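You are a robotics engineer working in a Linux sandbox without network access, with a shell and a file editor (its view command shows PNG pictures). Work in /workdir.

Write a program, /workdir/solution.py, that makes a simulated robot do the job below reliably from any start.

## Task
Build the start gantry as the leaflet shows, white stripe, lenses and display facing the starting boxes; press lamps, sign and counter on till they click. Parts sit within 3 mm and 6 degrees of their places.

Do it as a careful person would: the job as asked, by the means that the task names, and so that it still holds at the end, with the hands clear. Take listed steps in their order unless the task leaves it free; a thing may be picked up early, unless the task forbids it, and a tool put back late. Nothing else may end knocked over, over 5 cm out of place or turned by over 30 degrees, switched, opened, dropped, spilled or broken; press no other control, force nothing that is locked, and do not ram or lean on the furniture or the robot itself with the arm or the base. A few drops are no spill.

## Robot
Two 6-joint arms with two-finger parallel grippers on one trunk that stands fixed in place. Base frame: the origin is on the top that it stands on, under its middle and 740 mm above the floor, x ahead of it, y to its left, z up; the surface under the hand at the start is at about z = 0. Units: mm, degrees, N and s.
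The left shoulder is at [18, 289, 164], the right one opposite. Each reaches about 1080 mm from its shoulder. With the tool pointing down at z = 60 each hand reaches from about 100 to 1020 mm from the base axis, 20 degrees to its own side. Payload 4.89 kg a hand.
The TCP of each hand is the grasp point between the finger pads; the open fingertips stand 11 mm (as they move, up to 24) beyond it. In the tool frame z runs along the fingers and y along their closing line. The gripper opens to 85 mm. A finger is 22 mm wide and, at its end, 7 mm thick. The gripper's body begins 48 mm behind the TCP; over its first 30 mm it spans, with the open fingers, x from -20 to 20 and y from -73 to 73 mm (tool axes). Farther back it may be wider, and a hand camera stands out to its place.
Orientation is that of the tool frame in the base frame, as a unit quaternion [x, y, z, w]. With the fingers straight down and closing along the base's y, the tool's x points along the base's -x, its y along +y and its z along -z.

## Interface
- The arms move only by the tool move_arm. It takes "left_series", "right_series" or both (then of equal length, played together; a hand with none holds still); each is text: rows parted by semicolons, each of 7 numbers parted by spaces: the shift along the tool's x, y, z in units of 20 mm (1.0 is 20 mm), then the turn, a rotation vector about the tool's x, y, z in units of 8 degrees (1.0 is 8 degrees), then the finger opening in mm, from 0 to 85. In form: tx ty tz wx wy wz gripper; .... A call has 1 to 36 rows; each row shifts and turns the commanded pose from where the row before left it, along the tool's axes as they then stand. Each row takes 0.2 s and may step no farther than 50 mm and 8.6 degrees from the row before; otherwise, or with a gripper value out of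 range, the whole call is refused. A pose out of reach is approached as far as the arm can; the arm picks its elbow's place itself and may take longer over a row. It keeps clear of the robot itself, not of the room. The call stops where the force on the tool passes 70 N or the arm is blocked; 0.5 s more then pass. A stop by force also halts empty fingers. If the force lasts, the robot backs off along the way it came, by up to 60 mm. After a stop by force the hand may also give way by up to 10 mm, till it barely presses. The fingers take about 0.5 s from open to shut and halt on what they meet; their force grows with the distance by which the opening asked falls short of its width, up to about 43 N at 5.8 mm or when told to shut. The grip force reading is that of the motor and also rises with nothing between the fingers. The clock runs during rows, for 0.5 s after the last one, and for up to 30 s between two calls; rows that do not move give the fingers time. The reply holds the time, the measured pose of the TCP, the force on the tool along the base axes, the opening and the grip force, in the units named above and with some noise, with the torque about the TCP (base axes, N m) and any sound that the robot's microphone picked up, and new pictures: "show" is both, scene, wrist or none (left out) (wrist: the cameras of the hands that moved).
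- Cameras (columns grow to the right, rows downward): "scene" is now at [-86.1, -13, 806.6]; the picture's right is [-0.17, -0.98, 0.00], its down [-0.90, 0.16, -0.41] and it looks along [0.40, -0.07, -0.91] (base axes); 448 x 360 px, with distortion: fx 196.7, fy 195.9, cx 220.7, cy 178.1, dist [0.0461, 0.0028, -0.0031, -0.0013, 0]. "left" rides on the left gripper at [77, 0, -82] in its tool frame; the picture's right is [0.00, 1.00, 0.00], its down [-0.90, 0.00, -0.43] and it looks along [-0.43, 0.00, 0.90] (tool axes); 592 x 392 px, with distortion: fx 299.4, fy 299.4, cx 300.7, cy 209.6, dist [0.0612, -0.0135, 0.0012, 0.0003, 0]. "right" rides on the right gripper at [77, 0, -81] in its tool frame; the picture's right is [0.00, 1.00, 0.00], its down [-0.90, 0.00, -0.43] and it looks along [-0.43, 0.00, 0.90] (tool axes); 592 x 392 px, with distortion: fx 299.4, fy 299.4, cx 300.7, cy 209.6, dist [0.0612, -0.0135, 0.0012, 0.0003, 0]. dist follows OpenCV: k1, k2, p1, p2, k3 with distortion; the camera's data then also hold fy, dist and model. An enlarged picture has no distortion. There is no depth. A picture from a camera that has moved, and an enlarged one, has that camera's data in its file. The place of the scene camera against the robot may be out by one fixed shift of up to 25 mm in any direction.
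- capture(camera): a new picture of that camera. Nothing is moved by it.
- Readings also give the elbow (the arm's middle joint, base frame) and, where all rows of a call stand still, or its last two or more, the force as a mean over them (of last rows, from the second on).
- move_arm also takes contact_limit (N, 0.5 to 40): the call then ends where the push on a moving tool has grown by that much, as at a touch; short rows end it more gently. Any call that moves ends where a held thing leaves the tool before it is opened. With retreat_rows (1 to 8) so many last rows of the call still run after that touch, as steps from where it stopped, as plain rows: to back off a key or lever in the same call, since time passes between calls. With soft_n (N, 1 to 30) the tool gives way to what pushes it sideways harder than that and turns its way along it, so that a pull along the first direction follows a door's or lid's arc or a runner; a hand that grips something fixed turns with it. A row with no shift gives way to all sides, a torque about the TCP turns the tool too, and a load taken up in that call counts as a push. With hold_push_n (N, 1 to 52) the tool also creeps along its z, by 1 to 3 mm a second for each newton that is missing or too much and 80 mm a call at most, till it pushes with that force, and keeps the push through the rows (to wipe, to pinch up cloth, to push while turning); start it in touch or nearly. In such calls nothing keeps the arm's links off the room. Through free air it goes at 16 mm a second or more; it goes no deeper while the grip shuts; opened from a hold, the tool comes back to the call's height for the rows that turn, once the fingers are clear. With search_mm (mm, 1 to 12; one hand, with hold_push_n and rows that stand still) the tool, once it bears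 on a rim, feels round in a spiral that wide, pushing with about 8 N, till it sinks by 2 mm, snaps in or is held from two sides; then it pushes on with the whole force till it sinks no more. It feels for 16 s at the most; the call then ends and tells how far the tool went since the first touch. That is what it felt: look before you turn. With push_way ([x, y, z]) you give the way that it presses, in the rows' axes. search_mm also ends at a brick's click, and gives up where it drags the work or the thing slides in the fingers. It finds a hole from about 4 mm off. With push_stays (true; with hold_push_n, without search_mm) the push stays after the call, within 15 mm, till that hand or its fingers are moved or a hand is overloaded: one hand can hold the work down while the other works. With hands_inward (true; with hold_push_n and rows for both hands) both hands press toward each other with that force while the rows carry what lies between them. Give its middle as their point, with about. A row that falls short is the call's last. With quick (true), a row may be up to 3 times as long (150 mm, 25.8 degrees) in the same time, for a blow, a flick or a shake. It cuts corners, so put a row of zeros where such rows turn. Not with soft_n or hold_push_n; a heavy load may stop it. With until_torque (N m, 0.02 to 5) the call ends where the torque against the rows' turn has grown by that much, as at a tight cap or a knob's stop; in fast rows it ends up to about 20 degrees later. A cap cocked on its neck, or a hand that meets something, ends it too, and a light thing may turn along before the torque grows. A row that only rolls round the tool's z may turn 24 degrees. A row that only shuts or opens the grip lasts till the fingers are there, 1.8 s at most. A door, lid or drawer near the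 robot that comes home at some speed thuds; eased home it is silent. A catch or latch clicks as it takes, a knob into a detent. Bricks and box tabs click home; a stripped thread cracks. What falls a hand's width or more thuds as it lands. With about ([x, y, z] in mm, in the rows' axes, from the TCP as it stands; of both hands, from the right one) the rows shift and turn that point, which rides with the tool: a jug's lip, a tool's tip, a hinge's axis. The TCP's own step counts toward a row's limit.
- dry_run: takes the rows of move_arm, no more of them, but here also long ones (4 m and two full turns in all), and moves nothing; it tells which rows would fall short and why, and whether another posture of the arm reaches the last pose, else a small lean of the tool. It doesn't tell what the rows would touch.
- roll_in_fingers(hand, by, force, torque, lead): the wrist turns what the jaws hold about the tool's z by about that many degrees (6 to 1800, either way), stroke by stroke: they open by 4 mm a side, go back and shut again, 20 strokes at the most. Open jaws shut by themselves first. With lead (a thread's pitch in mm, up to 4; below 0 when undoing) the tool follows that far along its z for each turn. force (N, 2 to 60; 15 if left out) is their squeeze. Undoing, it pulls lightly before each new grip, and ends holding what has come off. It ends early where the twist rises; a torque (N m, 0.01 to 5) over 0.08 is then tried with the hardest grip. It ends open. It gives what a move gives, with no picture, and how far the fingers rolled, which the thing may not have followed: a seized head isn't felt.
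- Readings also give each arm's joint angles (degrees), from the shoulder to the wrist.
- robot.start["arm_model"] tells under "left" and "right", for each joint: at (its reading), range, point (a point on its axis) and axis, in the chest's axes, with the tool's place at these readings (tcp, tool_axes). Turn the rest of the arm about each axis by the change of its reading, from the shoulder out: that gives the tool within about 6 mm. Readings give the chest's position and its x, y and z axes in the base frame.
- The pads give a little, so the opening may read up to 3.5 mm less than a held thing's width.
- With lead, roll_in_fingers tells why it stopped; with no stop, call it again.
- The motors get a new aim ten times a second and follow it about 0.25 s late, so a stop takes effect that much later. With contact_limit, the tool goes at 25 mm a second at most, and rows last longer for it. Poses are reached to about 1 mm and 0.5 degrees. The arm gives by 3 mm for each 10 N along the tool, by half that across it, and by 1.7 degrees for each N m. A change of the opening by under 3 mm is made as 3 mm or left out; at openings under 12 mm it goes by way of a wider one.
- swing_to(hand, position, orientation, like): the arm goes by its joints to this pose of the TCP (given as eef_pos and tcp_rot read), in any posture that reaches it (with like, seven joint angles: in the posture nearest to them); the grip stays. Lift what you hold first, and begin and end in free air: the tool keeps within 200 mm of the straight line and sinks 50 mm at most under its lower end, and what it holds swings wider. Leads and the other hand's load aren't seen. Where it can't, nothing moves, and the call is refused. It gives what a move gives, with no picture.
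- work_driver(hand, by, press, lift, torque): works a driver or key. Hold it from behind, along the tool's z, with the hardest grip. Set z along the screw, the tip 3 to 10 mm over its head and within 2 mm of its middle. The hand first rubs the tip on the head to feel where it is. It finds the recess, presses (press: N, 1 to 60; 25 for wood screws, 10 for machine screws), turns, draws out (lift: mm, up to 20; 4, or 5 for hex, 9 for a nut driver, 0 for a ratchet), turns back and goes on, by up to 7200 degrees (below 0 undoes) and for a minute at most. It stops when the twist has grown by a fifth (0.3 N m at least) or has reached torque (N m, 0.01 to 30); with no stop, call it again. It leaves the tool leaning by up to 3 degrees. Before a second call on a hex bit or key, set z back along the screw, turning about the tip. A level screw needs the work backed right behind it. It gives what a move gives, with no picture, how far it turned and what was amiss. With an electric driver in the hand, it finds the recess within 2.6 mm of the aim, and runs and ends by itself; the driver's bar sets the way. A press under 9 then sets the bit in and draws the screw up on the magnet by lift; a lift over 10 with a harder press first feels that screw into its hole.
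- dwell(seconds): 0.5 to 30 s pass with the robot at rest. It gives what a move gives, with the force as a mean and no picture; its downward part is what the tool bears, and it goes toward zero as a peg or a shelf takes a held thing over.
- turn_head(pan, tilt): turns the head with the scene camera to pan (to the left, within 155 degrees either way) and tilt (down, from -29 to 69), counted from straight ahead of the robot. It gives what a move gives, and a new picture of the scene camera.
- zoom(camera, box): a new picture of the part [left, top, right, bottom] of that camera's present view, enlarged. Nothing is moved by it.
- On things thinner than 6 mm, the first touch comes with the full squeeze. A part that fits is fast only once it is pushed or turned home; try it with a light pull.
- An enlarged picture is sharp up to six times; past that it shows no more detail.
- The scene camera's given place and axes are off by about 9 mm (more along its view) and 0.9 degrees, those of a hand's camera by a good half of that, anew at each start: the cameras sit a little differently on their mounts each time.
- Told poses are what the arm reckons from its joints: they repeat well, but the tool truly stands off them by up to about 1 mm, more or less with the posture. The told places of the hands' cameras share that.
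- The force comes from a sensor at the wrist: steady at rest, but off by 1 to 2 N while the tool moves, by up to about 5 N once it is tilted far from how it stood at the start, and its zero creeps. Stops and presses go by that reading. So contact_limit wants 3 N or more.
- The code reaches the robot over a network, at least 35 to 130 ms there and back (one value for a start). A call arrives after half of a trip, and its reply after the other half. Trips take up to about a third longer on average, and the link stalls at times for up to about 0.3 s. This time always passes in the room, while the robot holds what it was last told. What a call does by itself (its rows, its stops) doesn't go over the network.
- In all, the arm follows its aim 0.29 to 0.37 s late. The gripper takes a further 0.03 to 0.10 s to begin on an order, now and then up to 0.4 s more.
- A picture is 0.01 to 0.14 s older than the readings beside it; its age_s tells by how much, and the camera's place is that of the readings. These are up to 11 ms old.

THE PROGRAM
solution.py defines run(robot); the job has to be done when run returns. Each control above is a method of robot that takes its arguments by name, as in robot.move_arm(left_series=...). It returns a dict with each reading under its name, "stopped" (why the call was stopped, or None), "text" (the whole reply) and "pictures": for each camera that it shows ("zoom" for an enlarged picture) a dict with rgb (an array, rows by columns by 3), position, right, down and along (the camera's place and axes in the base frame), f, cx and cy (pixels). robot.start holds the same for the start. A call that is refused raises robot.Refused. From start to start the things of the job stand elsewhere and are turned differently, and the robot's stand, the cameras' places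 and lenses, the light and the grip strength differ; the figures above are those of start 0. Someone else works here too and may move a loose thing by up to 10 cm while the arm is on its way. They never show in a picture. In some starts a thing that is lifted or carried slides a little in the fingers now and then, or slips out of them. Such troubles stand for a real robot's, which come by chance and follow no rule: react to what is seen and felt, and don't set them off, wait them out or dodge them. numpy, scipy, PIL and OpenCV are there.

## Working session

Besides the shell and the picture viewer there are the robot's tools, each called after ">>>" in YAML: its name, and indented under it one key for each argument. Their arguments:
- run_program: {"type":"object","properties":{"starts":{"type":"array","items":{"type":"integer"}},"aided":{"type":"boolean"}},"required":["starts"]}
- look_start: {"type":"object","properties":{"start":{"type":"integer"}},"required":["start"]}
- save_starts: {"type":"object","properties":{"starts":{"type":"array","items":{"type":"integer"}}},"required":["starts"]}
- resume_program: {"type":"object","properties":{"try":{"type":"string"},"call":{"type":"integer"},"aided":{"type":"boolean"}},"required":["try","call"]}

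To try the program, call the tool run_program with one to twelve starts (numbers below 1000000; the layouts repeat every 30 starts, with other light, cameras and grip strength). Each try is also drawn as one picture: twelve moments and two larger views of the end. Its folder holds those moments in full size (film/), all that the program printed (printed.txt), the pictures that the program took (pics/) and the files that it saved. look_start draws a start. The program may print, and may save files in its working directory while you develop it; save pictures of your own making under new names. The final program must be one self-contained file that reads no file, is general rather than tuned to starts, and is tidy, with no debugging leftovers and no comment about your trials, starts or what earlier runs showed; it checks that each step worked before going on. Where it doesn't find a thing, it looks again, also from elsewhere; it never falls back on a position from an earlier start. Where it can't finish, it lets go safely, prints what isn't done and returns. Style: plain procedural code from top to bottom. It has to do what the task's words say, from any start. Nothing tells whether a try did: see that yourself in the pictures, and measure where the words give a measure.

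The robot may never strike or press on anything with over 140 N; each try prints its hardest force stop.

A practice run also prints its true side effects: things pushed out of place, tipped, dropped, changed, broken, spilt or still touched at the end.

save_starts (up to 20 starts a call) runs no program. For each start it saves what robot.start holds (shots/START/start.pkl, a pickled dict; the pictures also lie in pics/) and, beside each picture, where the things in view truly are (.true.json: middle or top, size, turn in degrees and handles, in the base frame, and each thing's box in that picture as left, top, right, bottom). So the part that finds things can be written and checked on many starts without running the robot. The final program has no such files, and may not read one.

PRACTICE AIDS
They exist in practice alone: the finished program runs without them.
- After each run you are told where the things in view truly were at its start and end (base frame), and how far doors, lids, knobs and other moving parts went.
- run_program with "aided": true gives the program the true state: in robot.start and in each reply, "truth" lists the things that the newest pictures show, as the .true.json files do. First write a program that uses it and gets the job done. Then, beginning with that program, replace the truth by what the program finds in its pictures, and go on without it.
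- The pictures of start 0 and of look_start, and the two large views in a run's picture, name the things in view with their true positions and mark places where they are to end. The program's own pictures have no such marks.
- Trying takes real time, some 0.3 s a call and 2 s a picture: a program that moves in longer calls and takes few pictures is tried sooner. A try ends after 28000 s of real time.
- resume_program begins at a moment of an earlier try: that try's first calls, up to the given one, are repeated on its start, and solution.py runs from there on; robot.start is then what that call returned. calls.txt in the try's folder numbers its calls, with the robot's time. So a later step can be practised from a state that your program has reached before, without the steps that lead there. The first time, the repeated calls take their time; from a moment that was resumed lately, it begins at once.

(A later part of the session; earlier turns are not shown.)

```bash
cd /workdir && cat src/10_geom.py src/11_dbg.py src/20_kit.py src/30_edges.py src/40_arm.py
```

```text
import functools
import itertools

import cv2
import numpy as np
from scipy.optimize import least_squares
from scipy.spatial.transform import Rotation


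# ---------------------------------------------------------------- frames

def turn(axis, degrees):
    """Rotation matrix about "x", "y" or "z"."""
    c, s = np.cos(np.radians(degrees)), np.sin(np.radians(degrees))
    return np.array({"x": [[1, 0, 0], [0, c, -s], [0, s, c]], "y": [[c, 0, s], [0, 1, 0], [-s, 0, c]],
                     "z": [[c, -s, 0], [s, c, 0], [0, 0, 1]]}[axis], float)


def frame(place=(0, 0, 0), axes=np.eye(3)):
    T = np.eye(4)
    T[:3, :3], T[:3, 3] = axes, place
    return T


def nudge(six):
    """Frame from a shift (mm) and a rotation vector (degrees)."""
    return frame(six[:3], cv2.Rodrigues(np.radians(np.array(six[3:], float)))[0])


def inverse(T):
    return frame(-T[:3, :3].T @ T[:3, 3], T[:3, :3].T)


def carry(T, points):
    return np.asarray(points, float) @ T[:3, :3].T + T[:3, 3]


def shifted(T, shift):
    return frame(T[:3, 3] + shift, T[:3, :3])


def rotation_vector(R):
    return np.degrees(Rotation.from_matrix(R).as_rotvec())


def unit(v):
    return v / (np.linalg.norm(v, axis=-1, keepdims=True) + 1e-12)


def wrap(degrees):
    return (degrees + 180) % 360 - 180


# ---------------------------------------------------------------- shapes

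def oblong(width, depth, x=0.0, y=0.0):
    return np.array([[-1, -1], [1, -1], [1, 1], [-1, 1]]) * [width / 2, depth / 2] + [x, y]


def disc(width, x=0.0, y=0.0):
    a = np.linspace(0, 2 * np.pi, 20, endpoint=False)
    return np.c_[np.cos(a), np.sin(a)] * width / 2 * 1.006 + [x, y]


def solid(outline, low, high, colour, top=None, rounding=0.0, place=np.eye(4), rims=(True, True)):
    """Convex piece between an outline at height low and the same, or top, at height high.

    An edge lists its ends, the normals of its two faces, its rounding, whether it shows only as an outline,
    and how much it counts in telling one pose from another.
    """
    n = len(outline)
    corners = carry(place, np.vstack([np.c_[outline, np.full(n, low)],
                                      np.c_[outline if top is None else top, np.full(n, high)]]))
    faces = [[i, (i + 1) % n, (i + 1) % n + n, i + n] for i in range(n)]
    faces += [list(range(n - 1, -1, -1)), list(range(n, 2 * n))]
    normals = unit(np.array([np.cross(corners[f[1]] - corners[f[0]], corners[f[2]] - corners[f[1]]) for f in faces]))
    edges = []
    for i in range(n):
        j = (i + 1) % n
        edges.append([*corners[i], *corners[i + n], *normals[i], *normals[i - 1], rounding, n > 8 or rounding > 1.7, 1])
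        if rims[0]:
            edges.append([*corners[i], *corners[j], *normals[i], *normals[n], rounding, False, 1])
        if rims[1]:
            edges.append([*corners[i + n], *corners[j + n], *normals[i], *normals[n + 1], rounding, False, 1])
    offsets = np.array([normal @ corners[f[0]] for normal, f in zip(normals, faces)])
    return {"corners": corners, "faces": faces, "normals": normals, "offsets": offsets, "edges": edges,
            "colour": colour}


def patch(outline, height, colour, place=np.eye(4)):
    """Flat mark on a face: a print, or the mouth of a socket."""
    corners = carry(place, np.c_[outline, np.full(len(outline), height)])
    normal = place[:3, 2]
    edges = [[*a, *b, *normal, *normal, 0, False, 3] for a, b in zip(corners, np.roll(corners, -1, 0))]
    return {"corners": corners, "normal": normal, "edges": edges, "colour": colour}


def skin_points(solids, spacing):
    """Points along the edges and over the side faces of solids."""
    points = []
    for s in solids:
        for face in s["faces"]:
            if len(face) == 4:
                a, b, c, d = s["corners"][face]
                u, v = (np.linspace(0, 1, int(np.linalg.norm(e) / spacing) + 2) for e in (b - a, d - a))
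                u, v = u[:, None, None], v[None, :, None]
                points.append(((1 - v) * (a + u * (b - a)) + v * (d + u * (c - d))).reshape(-1, 3))
    return np.unique(np.vstack(points).round(2), axis=0)


def shape(solids, patches=()):
    corners = np.vstack([s["corners"] for s in solids])
    return {"solids": solids, "patches": list(patches), "corners": corners,
            "low": corners.min(0), "high": corners.max(0),
            "edges": np.array([e for s in solids + list(patches) for e in s["edges"]], float)}


def peg(outline, low, high, chamfer):
    """Upright peg with a chamfered head."""
    middle = outline.mean(0)
    if len(outline) > 4:
        head = middle + (outline - middle) * (1 - chamfer / np.linalg.norm(outline[0] - middle))
    else:
        head = outline - chamfer * np.sign(outline - middle)
    return [solid(outline, low, high - chamfer, "pale"),
            solid(outline, high - chamfer, high, "pale", top=head, rims=(False, True))]


TOP = frame()
FRONT = frame(axes=turn("x", 90))
BACK = frame(axes=turn("z", 180) @ turn("x", 90))
UNDER = frame(axes=turn("x", 180))


def DBG(*a):
    with open("log.txt", "a") as f:
        print(*a, file=f)


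def pic(job):
    return f"#{len(job.get('meta', []))}"


# ---------------------------------------------------------------- the kit
# A part's frame: x to the right, z up, origin in the middle of its underside; its front faces -y.

MAT, PLATE_TOP = 2.0, 14.0


def plate_shape():
    solids = [solid(oblong(300, 120), -12, 0, "dark", rounding=2)]
    patches = [patch(oblong(7.16, 7.12, (i - 11.5) * 7.16, 27.8 + (j - 1) * 7.12), 0, "pale")
               for i in range(24) for j in range(3) if (i + j) % 2 == 0]
    for s in (-1, 1):
        solids += peg(oblong(14, 14, s * 128, 28), 0, 22, 2.5) + peg(disc(9, s * 128, -36), 0, 20, 2)
        solids += peg(disc(6, s * 98, 32), 0, 8, 1.5) + peg(disc(6, s * 98, -32), 0, 8, 1.5)
        patches += [patch(oblong(2, 29, s * x, -20.6), 0, "pale") for x in (17.7, 65.1)]
        patches += [patch(oblong(47.4, 2, s * 41.4, -6), 0, "pale")]
    return shape(solids, patches)


def barrier_shape():
    solids = []
    for k, (a, b) in enumerate(itertools.pairwise([-50, -24, -8, 8, 24, 50])):
        foot, ridge = oblong(20, b - a, 0, (a + b) / 2), oblong(12, b - a, 0, (a + b) / 2)
        colour = "pale" if k % 2 else "red"
        solids += [solid(foot, 0, 9, colour), solid(foot, 9, 14.5, colour, top=ridge, rims=(False, False)),
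                   solid(ridge, 14.5, 30, colour, rims=(False, True))]
    return shape(solids)


def tyre_shape():
    solids = [solid(disc(25.6), 0.8, 9.2, "dark", rims=(True, False)), solid(disc(25.6), 10.8, 19.2, "pale"),
              solid(disc(25.6), 20.8, 29.2, "dark"), solid(disc(25.6), 29.2, 30, "dark", top=disc(22), rims=(False, False)),
              solid(disc(22), 0, 0.8, "dark", top=disc(25.6), rims=(False, False))]
    return shape(solids, [patch(disc(9.6), 29, "dark"), patch(disc(9.6), -1, "dark", UNDER)])


def tower_shape():
    solids = [solid(oblong(24, 24), low, high, "lattice", rounding=0.8) for low, high in ((0, 26), (115, 120))]
    solids += [solid(oblong(23, 23), 26, 115, "lattice", rounding=1.8, rims=(False, False))]
    return shape(solids + peg(oblong(12, 12), 120, 136, 2.5))


def beam_shape():
    solids = [solid(oblong(280, 24), 0, 20, "blue")] + peg(oblong(30, 8, 85), 20, 27, 1.5)
    for x in (-102, -68, -34, 0, 34):
        solids += peg(oblong(8, 8, x), 20, 27, 1.5)
    patches = [patch(oblong(12.5, 12.5, x), h, "any", side) for x in (-128, 128) for h, side in ((20, TOP), (0, UNDER))]
    return shape(solids, patches + [patch(oblong(225, 14, 0, 10), 12, "pale", FRONT)])


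def lamp_shape(colour):
    solids = [solid(oblong(24, 18), 0, 27, colour, rounding=1),
              solid(disc(20.3, 0, 15), 9, 13, "any", place=FRONT, rims=(False, True))]
    return shape(solids, [patch(oblong(9, 9), 0, "any", UNDER), patch(disc(18, 0, 15), 13, "any", FRONT)])


def sign_shape():
    solids = [solid(oblong(54, 16), 0, 13, "pale", rounding=1),
              solid(oblong(54, 4), 13, 45, "pale", rounding=0.5, rims=(False, True))]
    patches = [patch(oblong(7.43, 7.24, (i - 3) * 7.43, 29.4 + (j - 1.5) * 7.24), 2, "dark", side)
               for i in range(7) for j in range(4) if (i + j) % 2 == 0 for side in (FRONT, BACK)]
    return shape(solids, patches + [patch(oblong(9, 9, x), 0, "any", UNDER) for x in (-17, 17)])


def counter_shape():
    patches = [patch(oblong(30.5, 9), 0, "any", UNDER), patch(oblong(48, 22, 0, 18.3), 9, "any", FRONT),
               patch(oblong(44, 17.8, 0, 18.3), 9, "any", FRONT)]
    return shape([solid(oblong(54, 18), 0, 32, "purple", rounding=1)], patches)


def kind(name, model, colours, turns, rests, usual, bulk, grips, last_grips, peg_height):
    """All that is known of a sort of part.

    colours: those that tell it from the table. turns: how often it looks the same in a turn about z.
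    rests: the other ways than upright in which it can lie, as (axis, turn, moves that it takes to stand it up);
    counting upright, the first so many are usual. bulk: boxes (width, depth, y, low, high) round it.
    grips: (closing axis, width, middle); the first last_grips of them serve to put it in its place.
    """
    bulk = [solid(oblong(w, d, 0, y), low, high, "any") for w, d, y, low, high in bulk]
    return {**model, "name": name, "colours": colours, "turns": turns, "usual": usual, "peg": peg_height,
            "rests": [np.eye(3)] + [turn(*rest[:2]) for rest in rests], "ranks": [0] + [rest[2] for rest in rests],
            "bulk": bulk, "skin": skin_points(bulk, 9), "grips": grips, "last_grips": last_grips,
            "middle": (model["low"] + model["high"]) / 2, "radius": np.linalg.norm(model["high"] - model["low"]) / 2}


BOX_RESTS = [("x", 90, 1), ("x", -90, 1), ("y", 90, 1), ("y", -90, 1), ("x", 180, 2)]
PLATE = plate_shape()
PLATE_PRINT = {"solids": PLATE["solids"][1:] + [solid(oblong(172, 22, 0, 27.8), -1, 0, "pale")], "patches": PLATE["patches"]}
BARRIER = kind("barrier", barrier_shape(), ["red"], 2, [("y", 101, 2), ("x", 90, 1), ("x", 180, 2)], 1,
               [(20, 100, 0, 0, 14.5), (12, 100, 0, 14.5, 30)],
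               [("x", 12, (0, y, 23.5)) for y in (0, -16, 16, -34, 34)] + [("z", 30, (0, y, 15)) for y in (0, -25, 25)], 5, 8)
TYRE = kind("tyre stack", tyre_shape(), ["dark"], 12, [("x", 90, 1)], 1, [(26, 26, 0, 0, 30)],
            [("y", 26, (0, 0, 19))], 1, 20)
TOWER = kind("tower", tower_shape(), ["lattice"], 4, [("x", 90, 1)], 1, [(24, 24, 0, 0, 120), (12, 12, 0, 120, 136)],
             [("y", 24, (0, 0, z)) for z in (108, 70, 20)], 1, 22)
BEAM = kind("beam", beam_shape(), ["blue"], 1, [("x", 90, 2), ("x", -90, 2), ("x", 180, 2), ("y", 90, 1), ("y", -90, 1)], 1,
            [(280, 24, 0, 0, 20), (210, 8, 0, 20, 27)],
            [("y", 24, (x, 0, 12)) for x in (0, -20, 20, -45, 45, -75, 75)] + [("z", 20, (x, 0, 10)) for x in (17, -51)], 5, 16)
LAMPS = [kind(colour + " lamp", lamp_shape(colour), [colour], 1, BOX_RESTS, 2, [(24, 22, -2, 0, 27)],
              [("y", 22, (0, -2, 16)), ("x", 24, (0, 0, 13.5)), ("z", 27, (0, 0, 13.5))], 1, 7)
         for colour in ("red", "yellow", "green")]
SIGN = kind("sign", sign_shape(), ["pale", "dark"], 2, [("x", 100.6, 1), ("y", 90, 1)], 2,
            [(54, 16, 0, 0, 13), (54, 4, 0, 13, 45)], [("y", 16, (0, 0, 12)), ("x", 54, (0, 0, 10))], 1, 7)
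COUNTER = kind("lap counter", counter_shape(), ["purple"], 1, BOX_RESTS, 2, [(54, 18, 0, 0, 32)],
               [("y", 18, (0, 0, 19)), ("x", 54, (0, 0, 14)), ("z", 32, (0, 0, 16))], 1, 7)

# The leaflet's steps: what goes where in the plate's frame. What goes on the beam is pressed on.
STEPS = [(BARRIER, (-98, 0, 0)), (BARRIER, (98, 0, 0)), (TYRE, (-128, -36, 0)), (TYRE, (128, -36, 0)),
         (TOWER, (-128, 28, 0)), (TOWER, (128, 28, 0)), (BEAM, (0, 28, 120)),
         (LAMPS[0], (-34, 28, 140)), (LAMPS[1], (0, 28, 140)), (LAMPS[2], (34, 28, 140)),
         (SIGN, (-85, 28, 140)), (COUNTER, (85, 28, 140))]
PRESSED = [*LAMPS, SIGN, COUNTER]


# ---------------------------------------------------------------- pictures and edge fitting

def project(view, points):
    """Pixels and depths of base-frame points."""
    q = (points - view["pose"][:3, 3]) @ view["pose"][:3, :3]
    depth = np.maximum(q[..., 2], 1e-3)
    return q[..., :2] / depth[..., None] * view["f"] + view["centre"], q[..., 2]


def sample(image, pixels, border=cv2.BORDER_REPLICATE):
    pixels = np.clip(pixels, -1e4, 1e4).astype(np.float32)
    return cv2.remap(image, pixels[..., 0], pixels[..., 1], cv2.INTER_LINEAR, borderMode=border)


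def fill(image, pixels, value):
    outline = cv2.convexHull(np.round(np.clip(pixels, -9000, 9000) * 16).astype(np.int32))
    cv2.fillConvexPoly(image, outline, value, shift=4)


def inside(view, pixels, margin=0):
    rows, columns = view["rgb"].shape[:2]
    return ((pixels >= margin) & (pixels <= np.array([columns, rows]) - 1 - margin)).all(-1)


def hidden(points, eye, solids, skin):
    """Which points have one of the convex solids between them and the eye."""
    out = np.zeros(len(points), bool)
    for s in solids:
        a = points @ s["normals"].T - s["offsets"] + skin
        b = s["normals"] @ eye - s["offsets"] + skin
        t = a / np.where(np.abs(a - b) < 1e-9, 1e-9, a - b)
        enter = np.where((a > 0) & (b <= 0), t, 0).max(1)
        leave = np.where((a <= 0) & (b > 0), t, 1).min(1)
        out |= (enter < leave) & ~((a > 0) & (b > 0)).any(1)
    return out


def edge_places(edges, share, eye):
    """Points along edges as the eye sees them, with the edges' rounding."""
    points = edges[:, 0:3] + share[:, None] * (edges[:, 3:6] - edges[:, 0:3])
    n1, n2, radius = edges[:, 6:9], edges[:, 9:12], edges[:, 12:13]
    ray = unit(eye - points)
    c1, c2 = (n1 * ray).sum(1), (n2 * ray).sum(1)
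    outline = c1 * c2 < 0
    across = unit(n1 * np.abs(c2)[:, None] + n2 * np.abs(c1)[:, None])
    axis = (n1 + n2) / (1 + (n1 * n2).sum(1, keepdims=True))
    points = points + radius * (np.where(outline[:, None], across, unit(n1 + n2)) - axis)
    crease = (np.minimum(c1, c2) > 0.12) & (edges[:, 13] == 0)
    return points, outline | crease


def match_edges(view, model, T, reach, others=()):
    """Find the picture's edges within reach (mm) of the visible edges of a model that stands at T.

    others lists (model, frame) of what may stand in front. Gives None where too little is in view.
    """
    eye = carry(inverse(T), view["pose"][:3, 3])
    edges = model["edges"]
    scale = view["f"] / np.linalg.norm(eye - (model["low"] + model["high"]) / 2)
    ends = project(view, carry(T, edges[:, :6].reshape(-1, 2, 3)))[0]
    count = np.clip(np.round(np.linalg.norm(ends[:, 0] - ends[:, 1], axis=1) / 5), 1, 150).astype(int)
    which = np.repeat(np.arange(len(edges)), count)
    share = (np.arange(len(which)) - np.repeat(np.cumsum(count) - count, count) + 0.5) / count[which]
    points, shown = edge_places(edges[which], share, eye)
    pixels, depth = project(view, carry(T, points))
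    keep = np.flatnonzero(shown & (depth > 20) & inside(view, pixels, 4))
    keep = keep[~view["blind"][pixels[keep, 1].astype(int), pixels[keep, 0].astype(int)]]
    keep = keep[~hidden(points[keep], eye, model["solids"], 0.6)]
    for other, place in list(others) + view["hand"]:
        to_other = inverse(place) @ T
        keep = keep[~hidden(carry(to_other, points[keep]), carry(to_other, eye), other["solids"], -0.7)]
    if len(keep) < 12:
        return None
    which, points, pixels = which[keep], points[keep], pixels[keep]
    ahead = points + 0.2 * unit(edges[which, 3:6] - edges[which, 0:3])
    along = unit(project(view, carry(T, ahead))[0] - pixels)
    normal = along[:, ::-1] * [1, -1]
    span = max(2.5, reach * scale)
    steps = np.arange(-np.ceil(span) - 1, np.ceil(span) + 1.1, 1.0)
    line = pixels[:, None] + steps[None, :, None] * normal[:, None]
    gx, gy = sample(view["gx"], line), sample(view["gy"], line)
    cross = np.linalg.norm(gx * normal[:, None, :1] + gy * normal[:, None, 1:], axis=2)
    slant = np.linalg.norm(gx * along[:, None, :1] + gy * along[:, None, 1:], axis=2)
    middle = cross[:, 1:-1]
    peak = (middle >= cross[:, :-2]) & (middle > cross[:, 2:]) & (middle > 1.5 * slant[:, 1:-1])
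    worth = peak * (middle > view["grain"]) * np.sqrt(middle) * np.exp(-(steps[1:-1] / span) ** 2)
    best = worth.argmax(1)
    rows = np.arange(len(best))
    a, b, c = cross[rows, best], cross[rows, best + 1], cross[rows, best + 2]
    offset = steps[best + 1] + np.clip(0.5 * (a - c) / np.minimum(a - 2 * b + c, -1e-6), -0.5, 0.5)
    weight = (worth[rows, best] > 0) * np.sqrt(np.clip(b / (6 * view["grain"]), 0, 1))
    return {"view": view, "points": points, "counts": edges[which, 14], "normal": normal, "weight": weight,
            "found": pixels + offset[:, None] * normal, "scale": scale}


def edge_misses(match, T, view=None):
    """Distances (mm) of the model's edges at T from the edges that were found."""
    pixels = project(view or match["view"], carry(T, match["points"]))[0]
    return ((pixels - match["found"]) * match["normal"]).sum(1) / match["scale"]


def add_gradients(view):
    smooth = cv2.GaussianBlur(np.sqrt(view["rgb"].astype(np.float32) + 10) * 22, (0, 0), 1.0)
    view["gx"] = cv2.Sobel(smooth, cv2.CV_32F, 1, 0, scale=1 / 8)
    view["gy"] = cv2.Sobel(smooth, cv2.CV_32F, 0, 1, scale=1 / 8)
    view["grain"] = max(1.2, 3.0 * float(np.percentile(np.linalg.norm(view["gx"][::3, ::3], axis=2), 40)))


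# ---------------------------------------------------------------- the robot's own shape

DOWN = np.diag([-1.0, 1.0, -1.0])
SIDE = {"right": 1, "left": -1}
OTHER = {"right": "left", "left": "right"}
LENS = frame([77, 0, -82], np.array([[0, 1, 0], [-0.902, 0, -0.431], [-0.431, 0, 0.902]]).T)
MAST = [solid(disc(102)[::2], 0, 45, "pale"), solid(oblong(180, 54, -21), 45, 103, "dark"),
        solid(oblong(36, 36), 103, 850, "dark", top=oblong(60, 60, -140))]
MAST_SHAPE = shape(MAST[:2])


def fingertip(opening):
    """How far the fingertips stand beyond the TCP at this opening."""
    return np.sqrt(57.2 ** 2 - (opening / 2 - 5.3) ** 2) - 32.7


@functools.cache
def fingers(opening):
    """Shape of the two fingers with their links, in the tool frame."""
    tip, half, solids = fingertip(opening), opening / 2, []
    wide = max(half + 31, 67)
    for s in (-1, 1):
        solids += [solid(oblong(22, 7, 0, s * (half + 3.5)), tip - 38, tip, "dark"),
                   solid(oblong(17, 6, 0, s * (half + 10)), tip - 38, tip - 6, "dark"),
                   solid(oblong(38, wide - 8, 0, s * (wide + 8) / 2), tip - 96, tip - 38, "dark",
                         top=oblong(32, 30, 0, s * (half + 15)))]
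    return shape(solids)


@functools.cache
def hand_skin(opening):
    """Points spread over the whole hand and its camera, in the tool frame."""
    body = [solid(oblong(40, 84), -105, -48, "dark"), solid(disc(78)[::2], -200, -104, "dark"),
            solid(oblong(26, 36, -41), -122, -83, "dark"), solid(oblong(66, 28, 68), -122, -86, "dark")]
    return skin_points(body + fingers(opening)["solids"], 16)


def arm_pose(hand, tools):
    """Joint angles, leeway (degrees) and links (capsules) of an arm with its elbow up, for tool frames."""
    s, z, up = SIDE[hand], tools[:, :3, 2], np.array([0, 0, 1.0])
    foot = np.array([60, -420 * s, 0.0]) + 0 * z
    wrist = tools[:, :3, 3] - 242 * z
    out = wrist - foot
    radius = np.sqrt(np.maximum(out[:, 0] ** 2 + out[:, 1] ** 2 - 134 ** 2, 1))
    heading = np.arctan2(out[:, 1], out[:, 0]) - np.arctan2(s * 134, radius)
    ahead = np.c_[np.cos(heading), np.sin(heading), 0 * heading]
    left = np.c_[-np.sin(heading), np.cos(heading), 0 * heading]
    link = unit(np.cross(z, left))
    x, h = radius - 100 * (link * ahead).sum(1), wrist[:, 2] - 100 * link[:, 2] - 164
    bend = np.arccos(np.clip((x * x + h * h - 425 ** 2 - 392 ** 2) / (2 * 425 * 392), -1, 1))
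    lean = np.arctan2(x, h) - np.arctan2(392 * np.sin(bend), 425 + 392 * np.cos(bend))
    roll = np.arctan2((tools[:, :3, 1] * link).sum(1), (tools[:, :3, 1] * np.cross(link, z)).sum(1))
    joints = np.degrees(np.c_[heading, lean, bend, lean + bend + np.arctan2(link[:, 2], (link * ahead).sum(1)),
                              np.arccos(np.clip((z * left).sum(1), -1, 1)), roll])
    leeway = np.minimum(joints - [-150, -75, 14, -55, 18, -171], [150, 105, 157.5, 260, 162, 171] - joints).min(1)
    leeway = np.minimum(leeway, (radius - 90) / 3)
    side, shoulder = s * left, foot + 164 * up
    elbow = shoulder + 425 * (np.sin(lean)[:, None] * ahead + np.cos(lean)[:, None] * up)
    second = wrist - 100 * link
    first = second - 127 * side
    links = [(foot + 10 * up, foot + 40 * up, 76), (foot + 64 * up, foot + 180 * up, 60),
             (shoulder + 38 * side, shoulder + 150 * side, 60), (shoulder + 138 * side, elbow + 138 * side, 52),
             (elbow + 27 * side, elbow + 147 * side, 57), (elbow + 7 * side, first, 40),
             (first - 20 * side, second - 7 * side, 42), (second - 10 * link, wrist + 10 * link, 42),
             (wrist - 20 * z, wrist + 70 * z, 42)]
    return joints, leeway, links


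def tool_at(hand, joints):
    """Tool frame for the joint angles that arm_pose gives."""
    heading, lean, bend, pitch, swing, roll = joints
    s, plane = SIDE[hand], turn("z", heading)
    link = plane @ turn("y", lean + bend - pitch)
    wrist = plane @ (turn("y", lean) @ [0, 0, 425] + turn("y", lean + bend) @ [0, 0, 392] + [0, s * 134, 164])
    axes = link @ turn("x", 90 - swing) @ DOWN @ turn("z", roll)
    return frame(wrist + [60, -420 * s, 0] + 100 * link[:, 0] + 242 * axes[:, 2], axes)


def capsule_gap(points, a, b, radius):
    """Distances of points (poses, points, 3) from a capsule, which may differ from pose to pose."""
    a, b = np.reshape(a, (-1, 1, 3)), np.reshape(b, (-1, 1, 3))
    share = np.clip(((points - a) * (b - a)).sum(2) / ((b - a) ** 2).sum(2), 0, 1)
    return np.linalg.norm(points - a - share[..., None] * (b - a), axis=2) - radius


def link_balls(links):
    """Centres and radii of balls that fill these links."""
    centres, radii = [], []
    for a, b, radius in links:
        count = int(np.linalg.norm(a[0] - b[0]) / 35) + 2
        centres.append(a[:, None] + np.linspace(0, 1, count)[:, None] * (b - a)[:, None])
        radii += [radius] * count
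    return np.concatenate(centres, 1), np.array(radii)
```

```bash
cd /workdir && cat src/50_move.py src/60_see.py
```

```text
# ---------------------------------------------------------------- free space and moves

CELL, UNSEEN = 6.0, 150.0
LEFT_BOUND = 555.0  # the table stands in a corner, with a wall close to the left shoulder
GRID = np.arange(-200, 1000, CELL), np.arange(-1100, 1100, CELL)


def placed(solids, T):
    """Solids moved to T, as far as a check for room needs them."""
    out = []
    for s in solids:
        normals = s["normals"] @ T[:3, :3].T
        out.append({"corners": carry(T, s["corners"]), "normals": normals, "offsets": s["offsets"] + normals @ T[:3, 3]})
    return out


def standing(job, without=None):
    """The parts whose place on the table or in the gantry is known."""
    return [part for part in job["parts"] if part["pose"] is not None and not part["hand"] and part is not without]


def loose(job):
    return [part for part in standing(job) if not part["seated"]]


def obstacles(job, without=None):
    """Convex solids round the mast and all that is known of the kit."""
    solids = MAST + ([] if job["plate"] is None else placed(PLATE["solids"], job["plate"]))
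    return solids + [s for part in standing(job, without) for s in placed(part["kind"]["bulk"], part["pose"])]


def cells(points):
    """Indices into the grid over the table."""
    return tuple(np.clip(np.round((points[..., k] - steps[0]) / CELL).astype(int), 0, len(steps) - 1)
                 for k, steps in enumerate(GRID))


def gaps(points, s):
    return (points @ s["normals"].T - s["offsets"]).max(-1)


def room_left(job, hand, tools, opening, solids, load=None):
    """Least room (mm) that the arm has to spare over these tool frames; below 0 it would come too near."""
    tools = np.array(tools).reshape(-1, 4, 4)
    _, leeway, links = arm_pose(hand, tools)
    if leeway.min() < 0:
        return leeway.min()
    skin = hand_skin(round(opening))
    pad = np.clip(2 - 0.07 * (skin[:, 2] + 10), 2, 8)
    if load is not None:
        skin, pad = np.vstack([skin, load]), np.r_[pad, np.zeros(len(load))]
    points = skin @ tools[:, :3, :3].transpose(0, 2, 1) + tools[:, None, :3, 3]
    centres, radii = link_balls(links[5:])
    room = min((points[..., 2] - job["near"][cells(points)] - pad).min() + 1.1,
               (centres[..., 2] - radii - job["round"][cells(centres)]).min())
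    if room >= 0:
        room = min([room] + [capsule_gap(points, *link).min() - margin
                             for link, margin in zip(links[:4] + links[5:6], (28, 22, 28, 34, 22))])
    if room < 0:
        return room
    centres, radii = link_balls(links[2:])
    points, pad = np.concatenate([points, centres], 1), np.r_[pad, radii + 8]
    room = min(room, LEFT_BOUND - (points[..., 1] + pad).max())
    other = OTHER[hand]
    for a, b, radius in arm_pose(other, job["aim"][other][None])[2] + [hand_capsule(job["aim"][other])]:
        if capsule_gap(np.concatenate([centres, tools[:, None, :3, 3]], 1), a, b, radius).min() < 200:
            room = min(room, (capsule_gap(points, a, b, radius) - pad).min() - 28)
    points, pad = points.reshape(-1, 3), np.tile(pad, len(tools))
    low, high = (points - pad[:, None]).min(0) - 30, (points + pad[:, None]).max(0) + 30
    for s in solids:
        least, most = s["corners"].min(0), s["corners"].max(0)
        if room >= 0 and (least < high).all() and (most > low).all():
            near = np.flatnonzero(points[:, 2] - pad < most[2] + 30)
            room = min(room, (gaps(points[near], s) - pad[near]).min(initial=30))
    return min(room, 30)


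def hand_capsule(tool):
    return carry(tool, [15, 0, -120]), carry(tool, [0, 0, -45]), 85


def line(start, end, step):
    """Frames from start (left out) to end, at most step mm and 7 degrees apart."""
    spin = rotation_vector(start[:3, :3].T @ end[:3, :3])
    count = int(max(np.linalg.norm(end[:3, 3] - start[:3, 3]) / step, np.linalg.norm(spin) / 7)) + 1
    return [frame(start[:3, 3] + k / count * (end[:3, 3] - start[:3, 3]),
                  start[:3, :3] @ nudge([0, 0, 0, *spin * k / count])[:3, :3]) for k in range(1, count + 1)]


def sweep(hand, start, end):
    """Frames from start to end with all joints turning evenly, which keeps the wrist within its range."""
    a, b = arm_pose(hand, np.array([start, end]))[0]
    count = int(np.abs(b - a).max() / 7) + 1
    while True:
        frames = [start] + [tool_at(hand, a + (b - a) * k / count) for k in range(1, count)] + [end]
        if count > 150 or all(len(line(p, q, 42)) == 1 for p, q in itertools.pairwise(frames)):
            return frames[1:]
        count += 1 + count // 8


def route(job, hand, start, end, opening, solids, load=None, least=0):
    """Frames of a clear way up from start, across at the least height or over it, and down to end; or None."""
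    def raised(T, height):
        return shifted(T, [0, 0, max(0, height - T[2, 3])])

    def outward(T, height):
        out = unit(T[:2, 3] - [60, -420 * SIDE[hand]])
        return raised(shifted(T, [*out * 120, 0]), height)

    lowest = max(least, min(start[2, 3], end[2, 3]))
    for rise, fall in ((raised, raised), (raised, outward), (outward, raised), (outward, outward)):
        for height in [lowest] + [h for h in (100, 140, 190, 240, 300, 370) if h > lowest]:
            a, b = rise(start, height), fall(end, height)
            across = sweep(hand, a, b)
            spare = min(8, room_left(job, hand, [a, b], opening, solids, load) - 1)
            if spare < 0 or room_left(job, hand, across, opening, solids, load) < spare:
                continue
            up, down = line(start, a, 30), line(b, end, 30)
            if room_left(job, hand, up[1:] + [a, b] + down, opening, solids, load) >= 0:
                return up + [a] + across + [b] + down
    return None


def tool_frame(reading, hand):
    return frame(reading[hand + "_eef_pos"], Rotation.from_quat(reading[hand + "_tcp_rot"]).as_matrix())


def rows_text(start, frames, opening):
    rows = []
    for a, b in itertools.pairwise([start] + list(frames)):
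        step = inverse(a) @ b
        rows.append(" ".join(f"{v:.4f}" for v in [*step[:3, 3] / 20, *rotation_vector(step[:3, :3]) / 8, opening]))
    return "; ".join(rows)


def follow(job, hand, frames, opening=None, **options):
    """Play frames as rows, and keep track of the commanded pose. True if all of them were played out."""
    if opening is not None:
        job["opening"][hand] = opening
    for first in range(0, len(frames), 36):
        piece = frames[first:first + 36]
        rows = rows_text(job["aim"][hand], piece, job["opening"][hand])
        reading = job["reading"] = job["robot"].move_arm(**{hand + "_series": rows}, **options)
        job["heard"] += reading["text"]
        tool = tool_frame(reading, hand)
        miss = inverse(piece[-1]) @ tool
        off, askew = np.linalg.norm(miss[:3, 3]), rotation_vector(miss[:3, :3])
        if reading["stopped"] or "out of reach" in reading["text"] and (off > 1.5 or np.linalg.norm(askew) > 1):
            job["aim"][hand] = tool
            if "contact_limit" not in options and "hold_push_n" not in options: DBG("STOP", hand, round(off, 1), tool[:3, 3].round(), reading["stopped"], [t[:150] for t in reading["text"].split("\n") if "out of reach" in t])
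            return False
        if np.linalg.norm(reading[hand + "_ft_force"]) > 1.5 * off > 1.5:
            job["aim"][hand] = piece[-1]
        else:
            if off > 2.5: DBG("RESYNC", round(off, 1), reading[hand + "_ft_force"])
            job["aim"][hand] = tool if off > 1.5 else piece[-1] @ nudge(0.3 * np.r_[miss[:3, 3], askew])
    return True


def glide(job, hand, end, step=20, opening=None, **options):
    """Straight move."""
    return follow(job, hand, line(job["aim"][hand], end, step), opening, **options)


def set_fingers(job, hand, opening):
    follow(job, hand, [job["aim"][hand]], opening)
    return job["reading"][hand + "_grip_width"]


def held_by(job, hand):
    return next((part for part in job["parts"] if part["hand"] == hand), None)


def fingers_met(job, hand):
    return job["reading"][hand + "_grip_width"] < 1


def travel(job, hand, end, opening=None):
    """Go to a tool frame by a clear way, with what the hand holds. True if it got there."""
    part, solids = held_by(job, hand), obstacles(job)
    load = None if part is None else carry(part["in_hand"], part["kind"]["skin"])
    width = part["width"] if part else job["opening"][hand] if opening is None else opening
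    if room_left(job, hand, [end], width, solids, load) < 0:
        return False
    for least in (0, 200, 280):
        start = job["aim"][hand]
        frames = route(job, hand, start, end, width, solids, load, least)
        if frames is None and room_left(job, hand, [start], width, solids, load) < 2:
            DBG("BACK OFF", hand, start[:3, 3].round())
            glide(job, hand, shifted(start, [0, 0, 25]) @ frame([0, 0, -20]), 8, contact_limit=12)
            frames = route(job, hand, job["aim"][hand], end, width, solids, load, least)
        if frames is None or part and fingers_met(job, hand):
            return False
        if follow(job, hand, frames + [end], None if part else width):
            return True
    return False


def downward(place, yaw=0.0, tilt=0.0):
    """Tool frame with the fingers down, its camera looking toward yaw, leaning that way by tilt."""
    return frame(place, turn("z", yaw) @ turn("y", -tilt) @ DOWN)


def facing(target, distance, yaw, slope):
    """Tool frame whose camera looks at target toward yaw, slope degrees off the vertical."""
    tool = downward([0, 0, 0], yaw, slope - 25.5)
    return shifted(tool, np.array(target) - carry(tool @ LENS, [0, 0, distance]))


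def rest_frames(hand):
    if hand == "left":
        return [downward([390, 380, 500]), downward([440, 340, 400])]
    return [downward([330, -720, 360], -50), downward([420, -520, 380], -20)]


def park(job, hand):
    """Move an arm aside, out of the other one's way."""
    frames = rest_frames(hand)
    return (any(np.linalg.norm(job["aim"][hand][:3, 3] - T[:3, 3]) < 10 for T in frames)
            or any(travel(job, hand, T) for T in frames))


# ---------------------------------------------------------------- taking pictures, calibration

def look(job, hand, points=None, margin=0.0):
    """Picture of a hand's camera: the whole view, or enlarged round these points. None if they are out of view."""
    tool = tool_frame(job["reading"], hand)
    if points is None:
        shot = job["robot"].capture(camera=hand)["pictures"][hand]
        matrix = np.array([[shot["f"], 0, shot["cx"] - 0.5], [0, shot.get("fy", shot["f"]), shot["cy"] - 0.5], [0, 0, 1]])
        even = np.array([[shot["f"], 0, shot["cx"] - 0.5], [0, shot["f"], shot["cy"] - 0.5], [0, 0, 1]])
        maps = cv2.initUndistortRectifyMap(matrix, np.array(shot.get("dist", np.zeros(5))), None, even,
                                           shot["rgb"].shape[1::-1], cv2.CV_32FC1)
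        rgb = cv2.remap(shot["rgb"], *maps, cv2.INTER_LINEAR, borderMode=cv2.BORDER_REPLICATE)
    else:
        whole = job["robot"].start["pictures"][hand]
        size = np.array(whole["rgb"].shape[1::-1])
        wide = {"pose": tool @ job["mount"][hand] @ job["error"][hand], "f": whole["f"],
                "centre": np.array([whole["cx"], whole["cy"]])}
        pixels, depth = project(wide, np.array(points, float))
        pixels = np.clip(pixels, 0, size)
        if depth.min() < 10 or np.ptp(pixels, axis=0).min() < 2:
            return None
        share = np.clip(((np.ptp(pixels, axis=0) + 2 * margin * whole["f"] / depth.mean()) / size).max(), 1 / 6, 0.98)
        corner = np.clip((pixels.min(0) + pixels.max(0) - share * size) / 2, 0, size * (1 - share))
        box = [int(v) for v in (*corner, *(corner + share * size))]
        shot = job["robot"].zoom(camera=hand, box=box)["pictures"]["zoom"]
        rgb = shot["rgb"]
    axes = Rotation.from_matrix(np.array([shot["right"], shot["down"], shot["along"]]).T).as_matrix()
    told = frame(shot["position"], axes)
    view = {"rgb": rgb, "f": shot["f"], "centre": np.array([shot["cx"], shot["cy"]]) - 0.5, "told": told,
            "pose": told @ job["error"][hand], "tool": told @ inverse(job["mount"][hand]), "camera": hand,
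            "read": tool, "gains": job["gains"][hand]}
    view["hand"] = [(fingers(round(job["reading"][hand + "_grip_width"])), view["tool"])]
    view["blind"] = behind_arms(job, view)
    add_gradients(view)
    return view


def behind_arms(job, view):
    """Mask of the pixels in which an arm stands in the way."""
    mask = np.zeros(view["rgb"].shape[:2], np.uint8)
    for hand in SIDE:
        tool = job["aim"][hand]
        links = arm_pose(hand, tool[None])[2][2:7]
        if hand != view["camera"]:
            a, b, radius = hand_capsule(tool)
            links += [(a[None], b[None], radius)]
        centres, radii = link_balls(links)
        for centre, radius in zip(centres[0], radii):
            toward = unit(centre - view["pose"][:3, 3])
            across = unit(np.cross(toward, [0.1, 0.2, 1]))
            pixels, depth = project(view, centre + disc(2.1 * radius) @ [across, np.cross(toward, across)])
            if depth.min() > 20:
                fill(mask, pixels, 1)
    return mask > 0


def on_plane(view, image, T, xs, ys):
    """An image of a view laid onto the xy plane of T; rows go with xs, columns with ys."""
    to_camera = inverse(view["pose"]) @ T
    lens = np.array([[view["f"], 0, view["centre"][0]], [0, view["f"], view["centre"][1]], [0, 0, 1]])
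    grid = np.array([[0, xs[1] - xs[0], xs[0]], [ys[1] - ys[0], 0, ys[0]], [0, 0, 1]])
    return cv2.warpPerspective(image, lens @ to_camera[:3, [0, 1, 3]] @ grid, (len(ys), len(xs)),
                               flags=cv2.INTER_LINEAR | cv2.WARP_INVERSE_MAP)


def fit(views, model, T, spread, reaches, others=(), pivot=None):
    """Refine the frame of a model by its edges in views.

    spread is how far the frame may be off, in mm and degrees along the axes of pivot (by default the base's,
    about the model's middle). Gives the frame, the share of edges found, and the last matches.
    """
    if pivot is None:
        pivot = frame(carry(T, (model["low"] + model["high"]) / 2))
    rest, spread, x, matches = inverse(pivot) @ T, np.array(spread, float), np.zeros(6), []

    def misses(x):
        moved = pivot @ nudge(x) @ rest
        return np.concatenate([edge_misses(m, moved) for m in matches])

    for reach in reaches:
        moved = pivot @ nudge(x) @ rest
        matches = [m for m in (match_edges(v, model, moved, reach, others) for v in views) if m]
        if not matches:
            return T, 0.0, []
        weight = np.concatenate([m["weight"] * min(1, m["scale"] / 4) for m in matches])
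        miss = misses(x)
        slope = np.array([misses(x + 0.01 * e) - miss for e in np.eye(6)]).T / 0.01
        step = np.zeros(6)
        for _ in range(6):
            w = weight ** 2 / (1 + ((miss + slope @ step) / (0.35 * reach)) ** 2) ** 2
            step = -np.linalg.solve((slope.T * w) @ slope + np.diag(spread ** -2), (slope.T * w) @ miss + x / spread ** 2)
        x = x + step
    moved = pivot @ nudge(x) @ rest
    for m in matches:
        m["hit"] = (m["weight"] > 0) & (np.abs(edge_misses(m, moved)) < max(0.5, 0.7 * reaches[-1], 1.2 / m["scale"]))
    return moved, float(np.concatenate([m["hit"] for m in matches]).mean()), matches


@functools.cache
def plate_print():
    """The middle of the plate from above, 1.5 mm to a pixel, with its mean taken off."""
    image = np.full((4 * 127, 4 * 61), 60, np.uint8)
    for outline, shade in [(oblong(172, 21.4, 0, 27.8), 25)] + [(p["corners"][:, :2], 220) for p in PLATE["patches"]]:
        cv2.fillConvexPoly(image, np.round((outline / 1.5 + [63, 30]) * 4 + 1.5).astype(np.int32)[:, ::-1], shade)
    image = cv2.GaussianBlur(cv2.resize(image, (61, 127), interpolation=cv2.INTER_AREA).astype(np.float32), (0, 0), 1.0)
    return (image - image.mean()) / np.linalg.norm(image - image.mean())


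def spot_plate(view, near=None):
    """How well the print of the start plate matches in a view, and the plate's rough frame."""
    grey = cv2.GaussianBlur(cv2.cvtColor(view["rgb"], cv2.COLOR_RGB2GRAY).astype(np.float32), (0, 0), 0.7)
    eye, pattern, best = view["pose"][:3, 3], plate_print(), (-1, None)
    if near is None:
        steps, tries = np.arange(-450, 450, 1.5), [frame([*eye[:2], PLATE_TOP], turn("z", a)) for a in range(0, 360, 3)]
    else:
        steps, tries = np.arange(-150, 150, 1.5), [near @ frame([0, 0, z], turn("z", a))
                                                   for a in (-2, 0, 2) for z in (-12, -6, 0, 6, 12)]
    for T in tries:
        flat = on_plane(view, grey, T, steps, steps)
        mean, square = (cv2.blur(a, (61, 127))[63:-63, 30:-30] for a in (flat, flat * flat))
        likeness = cv2.matchTemplate(flat, pattern, cv2.TM_CCORR) / np.sqrt(pattern.size * (square - mean ** 2 + 100))
        i, j = np.unravel_index(likeness.argmax(), likeness.shape)
        if likeness[i, j] > best[0]:
            best = (likeness[i, j], T @ frame([steps[i + 63], steps[j + 30], 0]))
    return best


def find_plate(job):
    """Look for the start plate from high up, from several places if need be. Gives its frame, or None."""
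    park(job, "left")
    for x, y, yaw in ((330, -230, 0), (380, 50, 20), (400, -480, -10), (300, -230, 60)):
        if not travel(job, "right", facing([x, y, 0], 480, yaw, 0)):
            continue
        likeness, rough = spot_plate(look(job, "right"))
        view = look(job, "right", carry(rough, PLATE["corners"]), 15) if likeness > 0.3 else None
        if view:
            T, found, _ = fit([view], PLATE, spot_plate(view, rough)[1], [9, 9, 9, 1, 1, 3], (3, 2, 1.2, 1))
            if found > 0.5:
                return frame([*T[:2, 3], PLATE_TOP], turn("z", np.degrees(np.arctan2(T[1, 0], T[0, 0]))))
    return None


def calibrate(job, hand):
    """Find how a hand's camera sits on its mount, and its colour cast, from several views of the plate."""
    s, matches, first = SIDE[hand], [], not job["calibrated"]
    wanted = [(470, 20, 5), (290, 110, 10), (300, 60, 35), (280, 0, -15), (290, -70, 10), (330, -30, -25), (380, 130, -20)]
    for distance, yaw, slope in wanted:
        if len(matches) == (6 if first else 3):
            break
        if not any(travel(job, hand, facing(job["plate"][:3, 3], distance + more, s * yaw, slope)) for more in (0, 50, 100)):
            continue
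        view = look(job, hand, carry(job["plate"], np.c_[oblong(270, 100), np.zeros(4)]), 10)
        _, found, match = fit([view], PLATE, spot_plate(view, job["plate"])[1], [9, 9, 9, 1, 1, 3], (3, 2, 1.2, 0.8),
                              [(part["kind"], part["pose"]) for part in standing(job)])
        if found > 0.5:
            matches += match
    if len(matches) < (4 if first else 2):
        raise RuntimeError(f"the {hand} camera could not be calibrated")

    def misses(x):
        plate = frame(job["plate"][:3, 3] + x[6:9], turn("z", x[9]) @ job["plate"][:3, :3])
        out = [edge_misses(m, plate, {**m["view"], "pose": m["view"]["told"] @ nudge(x[:6])})
               * m["hit"] * np.sqrt(30 / m["hit"].sum()) for m in matches]
        return np.concatenate(out + [x / ([8] * 3 + [1] * 3 + ([30, 30, 0.3, 10] if first else [0.01] * 4))])

    x = least_squares(misses, np.zeros(10)).x
    job["error"][hand] = nudge(x[:6])
    job["plate"] = frame(job["plate"][:3, 3] + x[6:9], turn("z", x[9]) @ job["plate"][:3, :3])
    mounts = [inverse(job["mount"][hand]) @ inverse(m["view"]["read"]) @ m["view"]["told"] for m in matches]
    job["mount"][hand] = job["mount"][hand] @ nudge(np.median([[*T[:3, 3], *rotation_vector(T[:3, :3])] for T in mounts], 0))
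    squares = carry(job["plate"], [p["corners"].mean(0) for p in PLATE["patches"][:36]])
    whites = [sample(m["view"]["rgb"], project({**m["view"], "pose": m["view"]["told"] @ nudge(x[:6])}, squares)[0][None])[0]
              for m in matches]
    white = np.median(np.vstack(whites), 0)
    job["gains"][hand] = white.mean() / white
    job["calibrated"].append(hand)


def use_hand(job, hand):
    """Make way for a hand, and calibrate its camera before its first use."""
    park(job, OTHER[hand])
    if hand not in job["calibrated"]:
        calibrate(job, hand)
```

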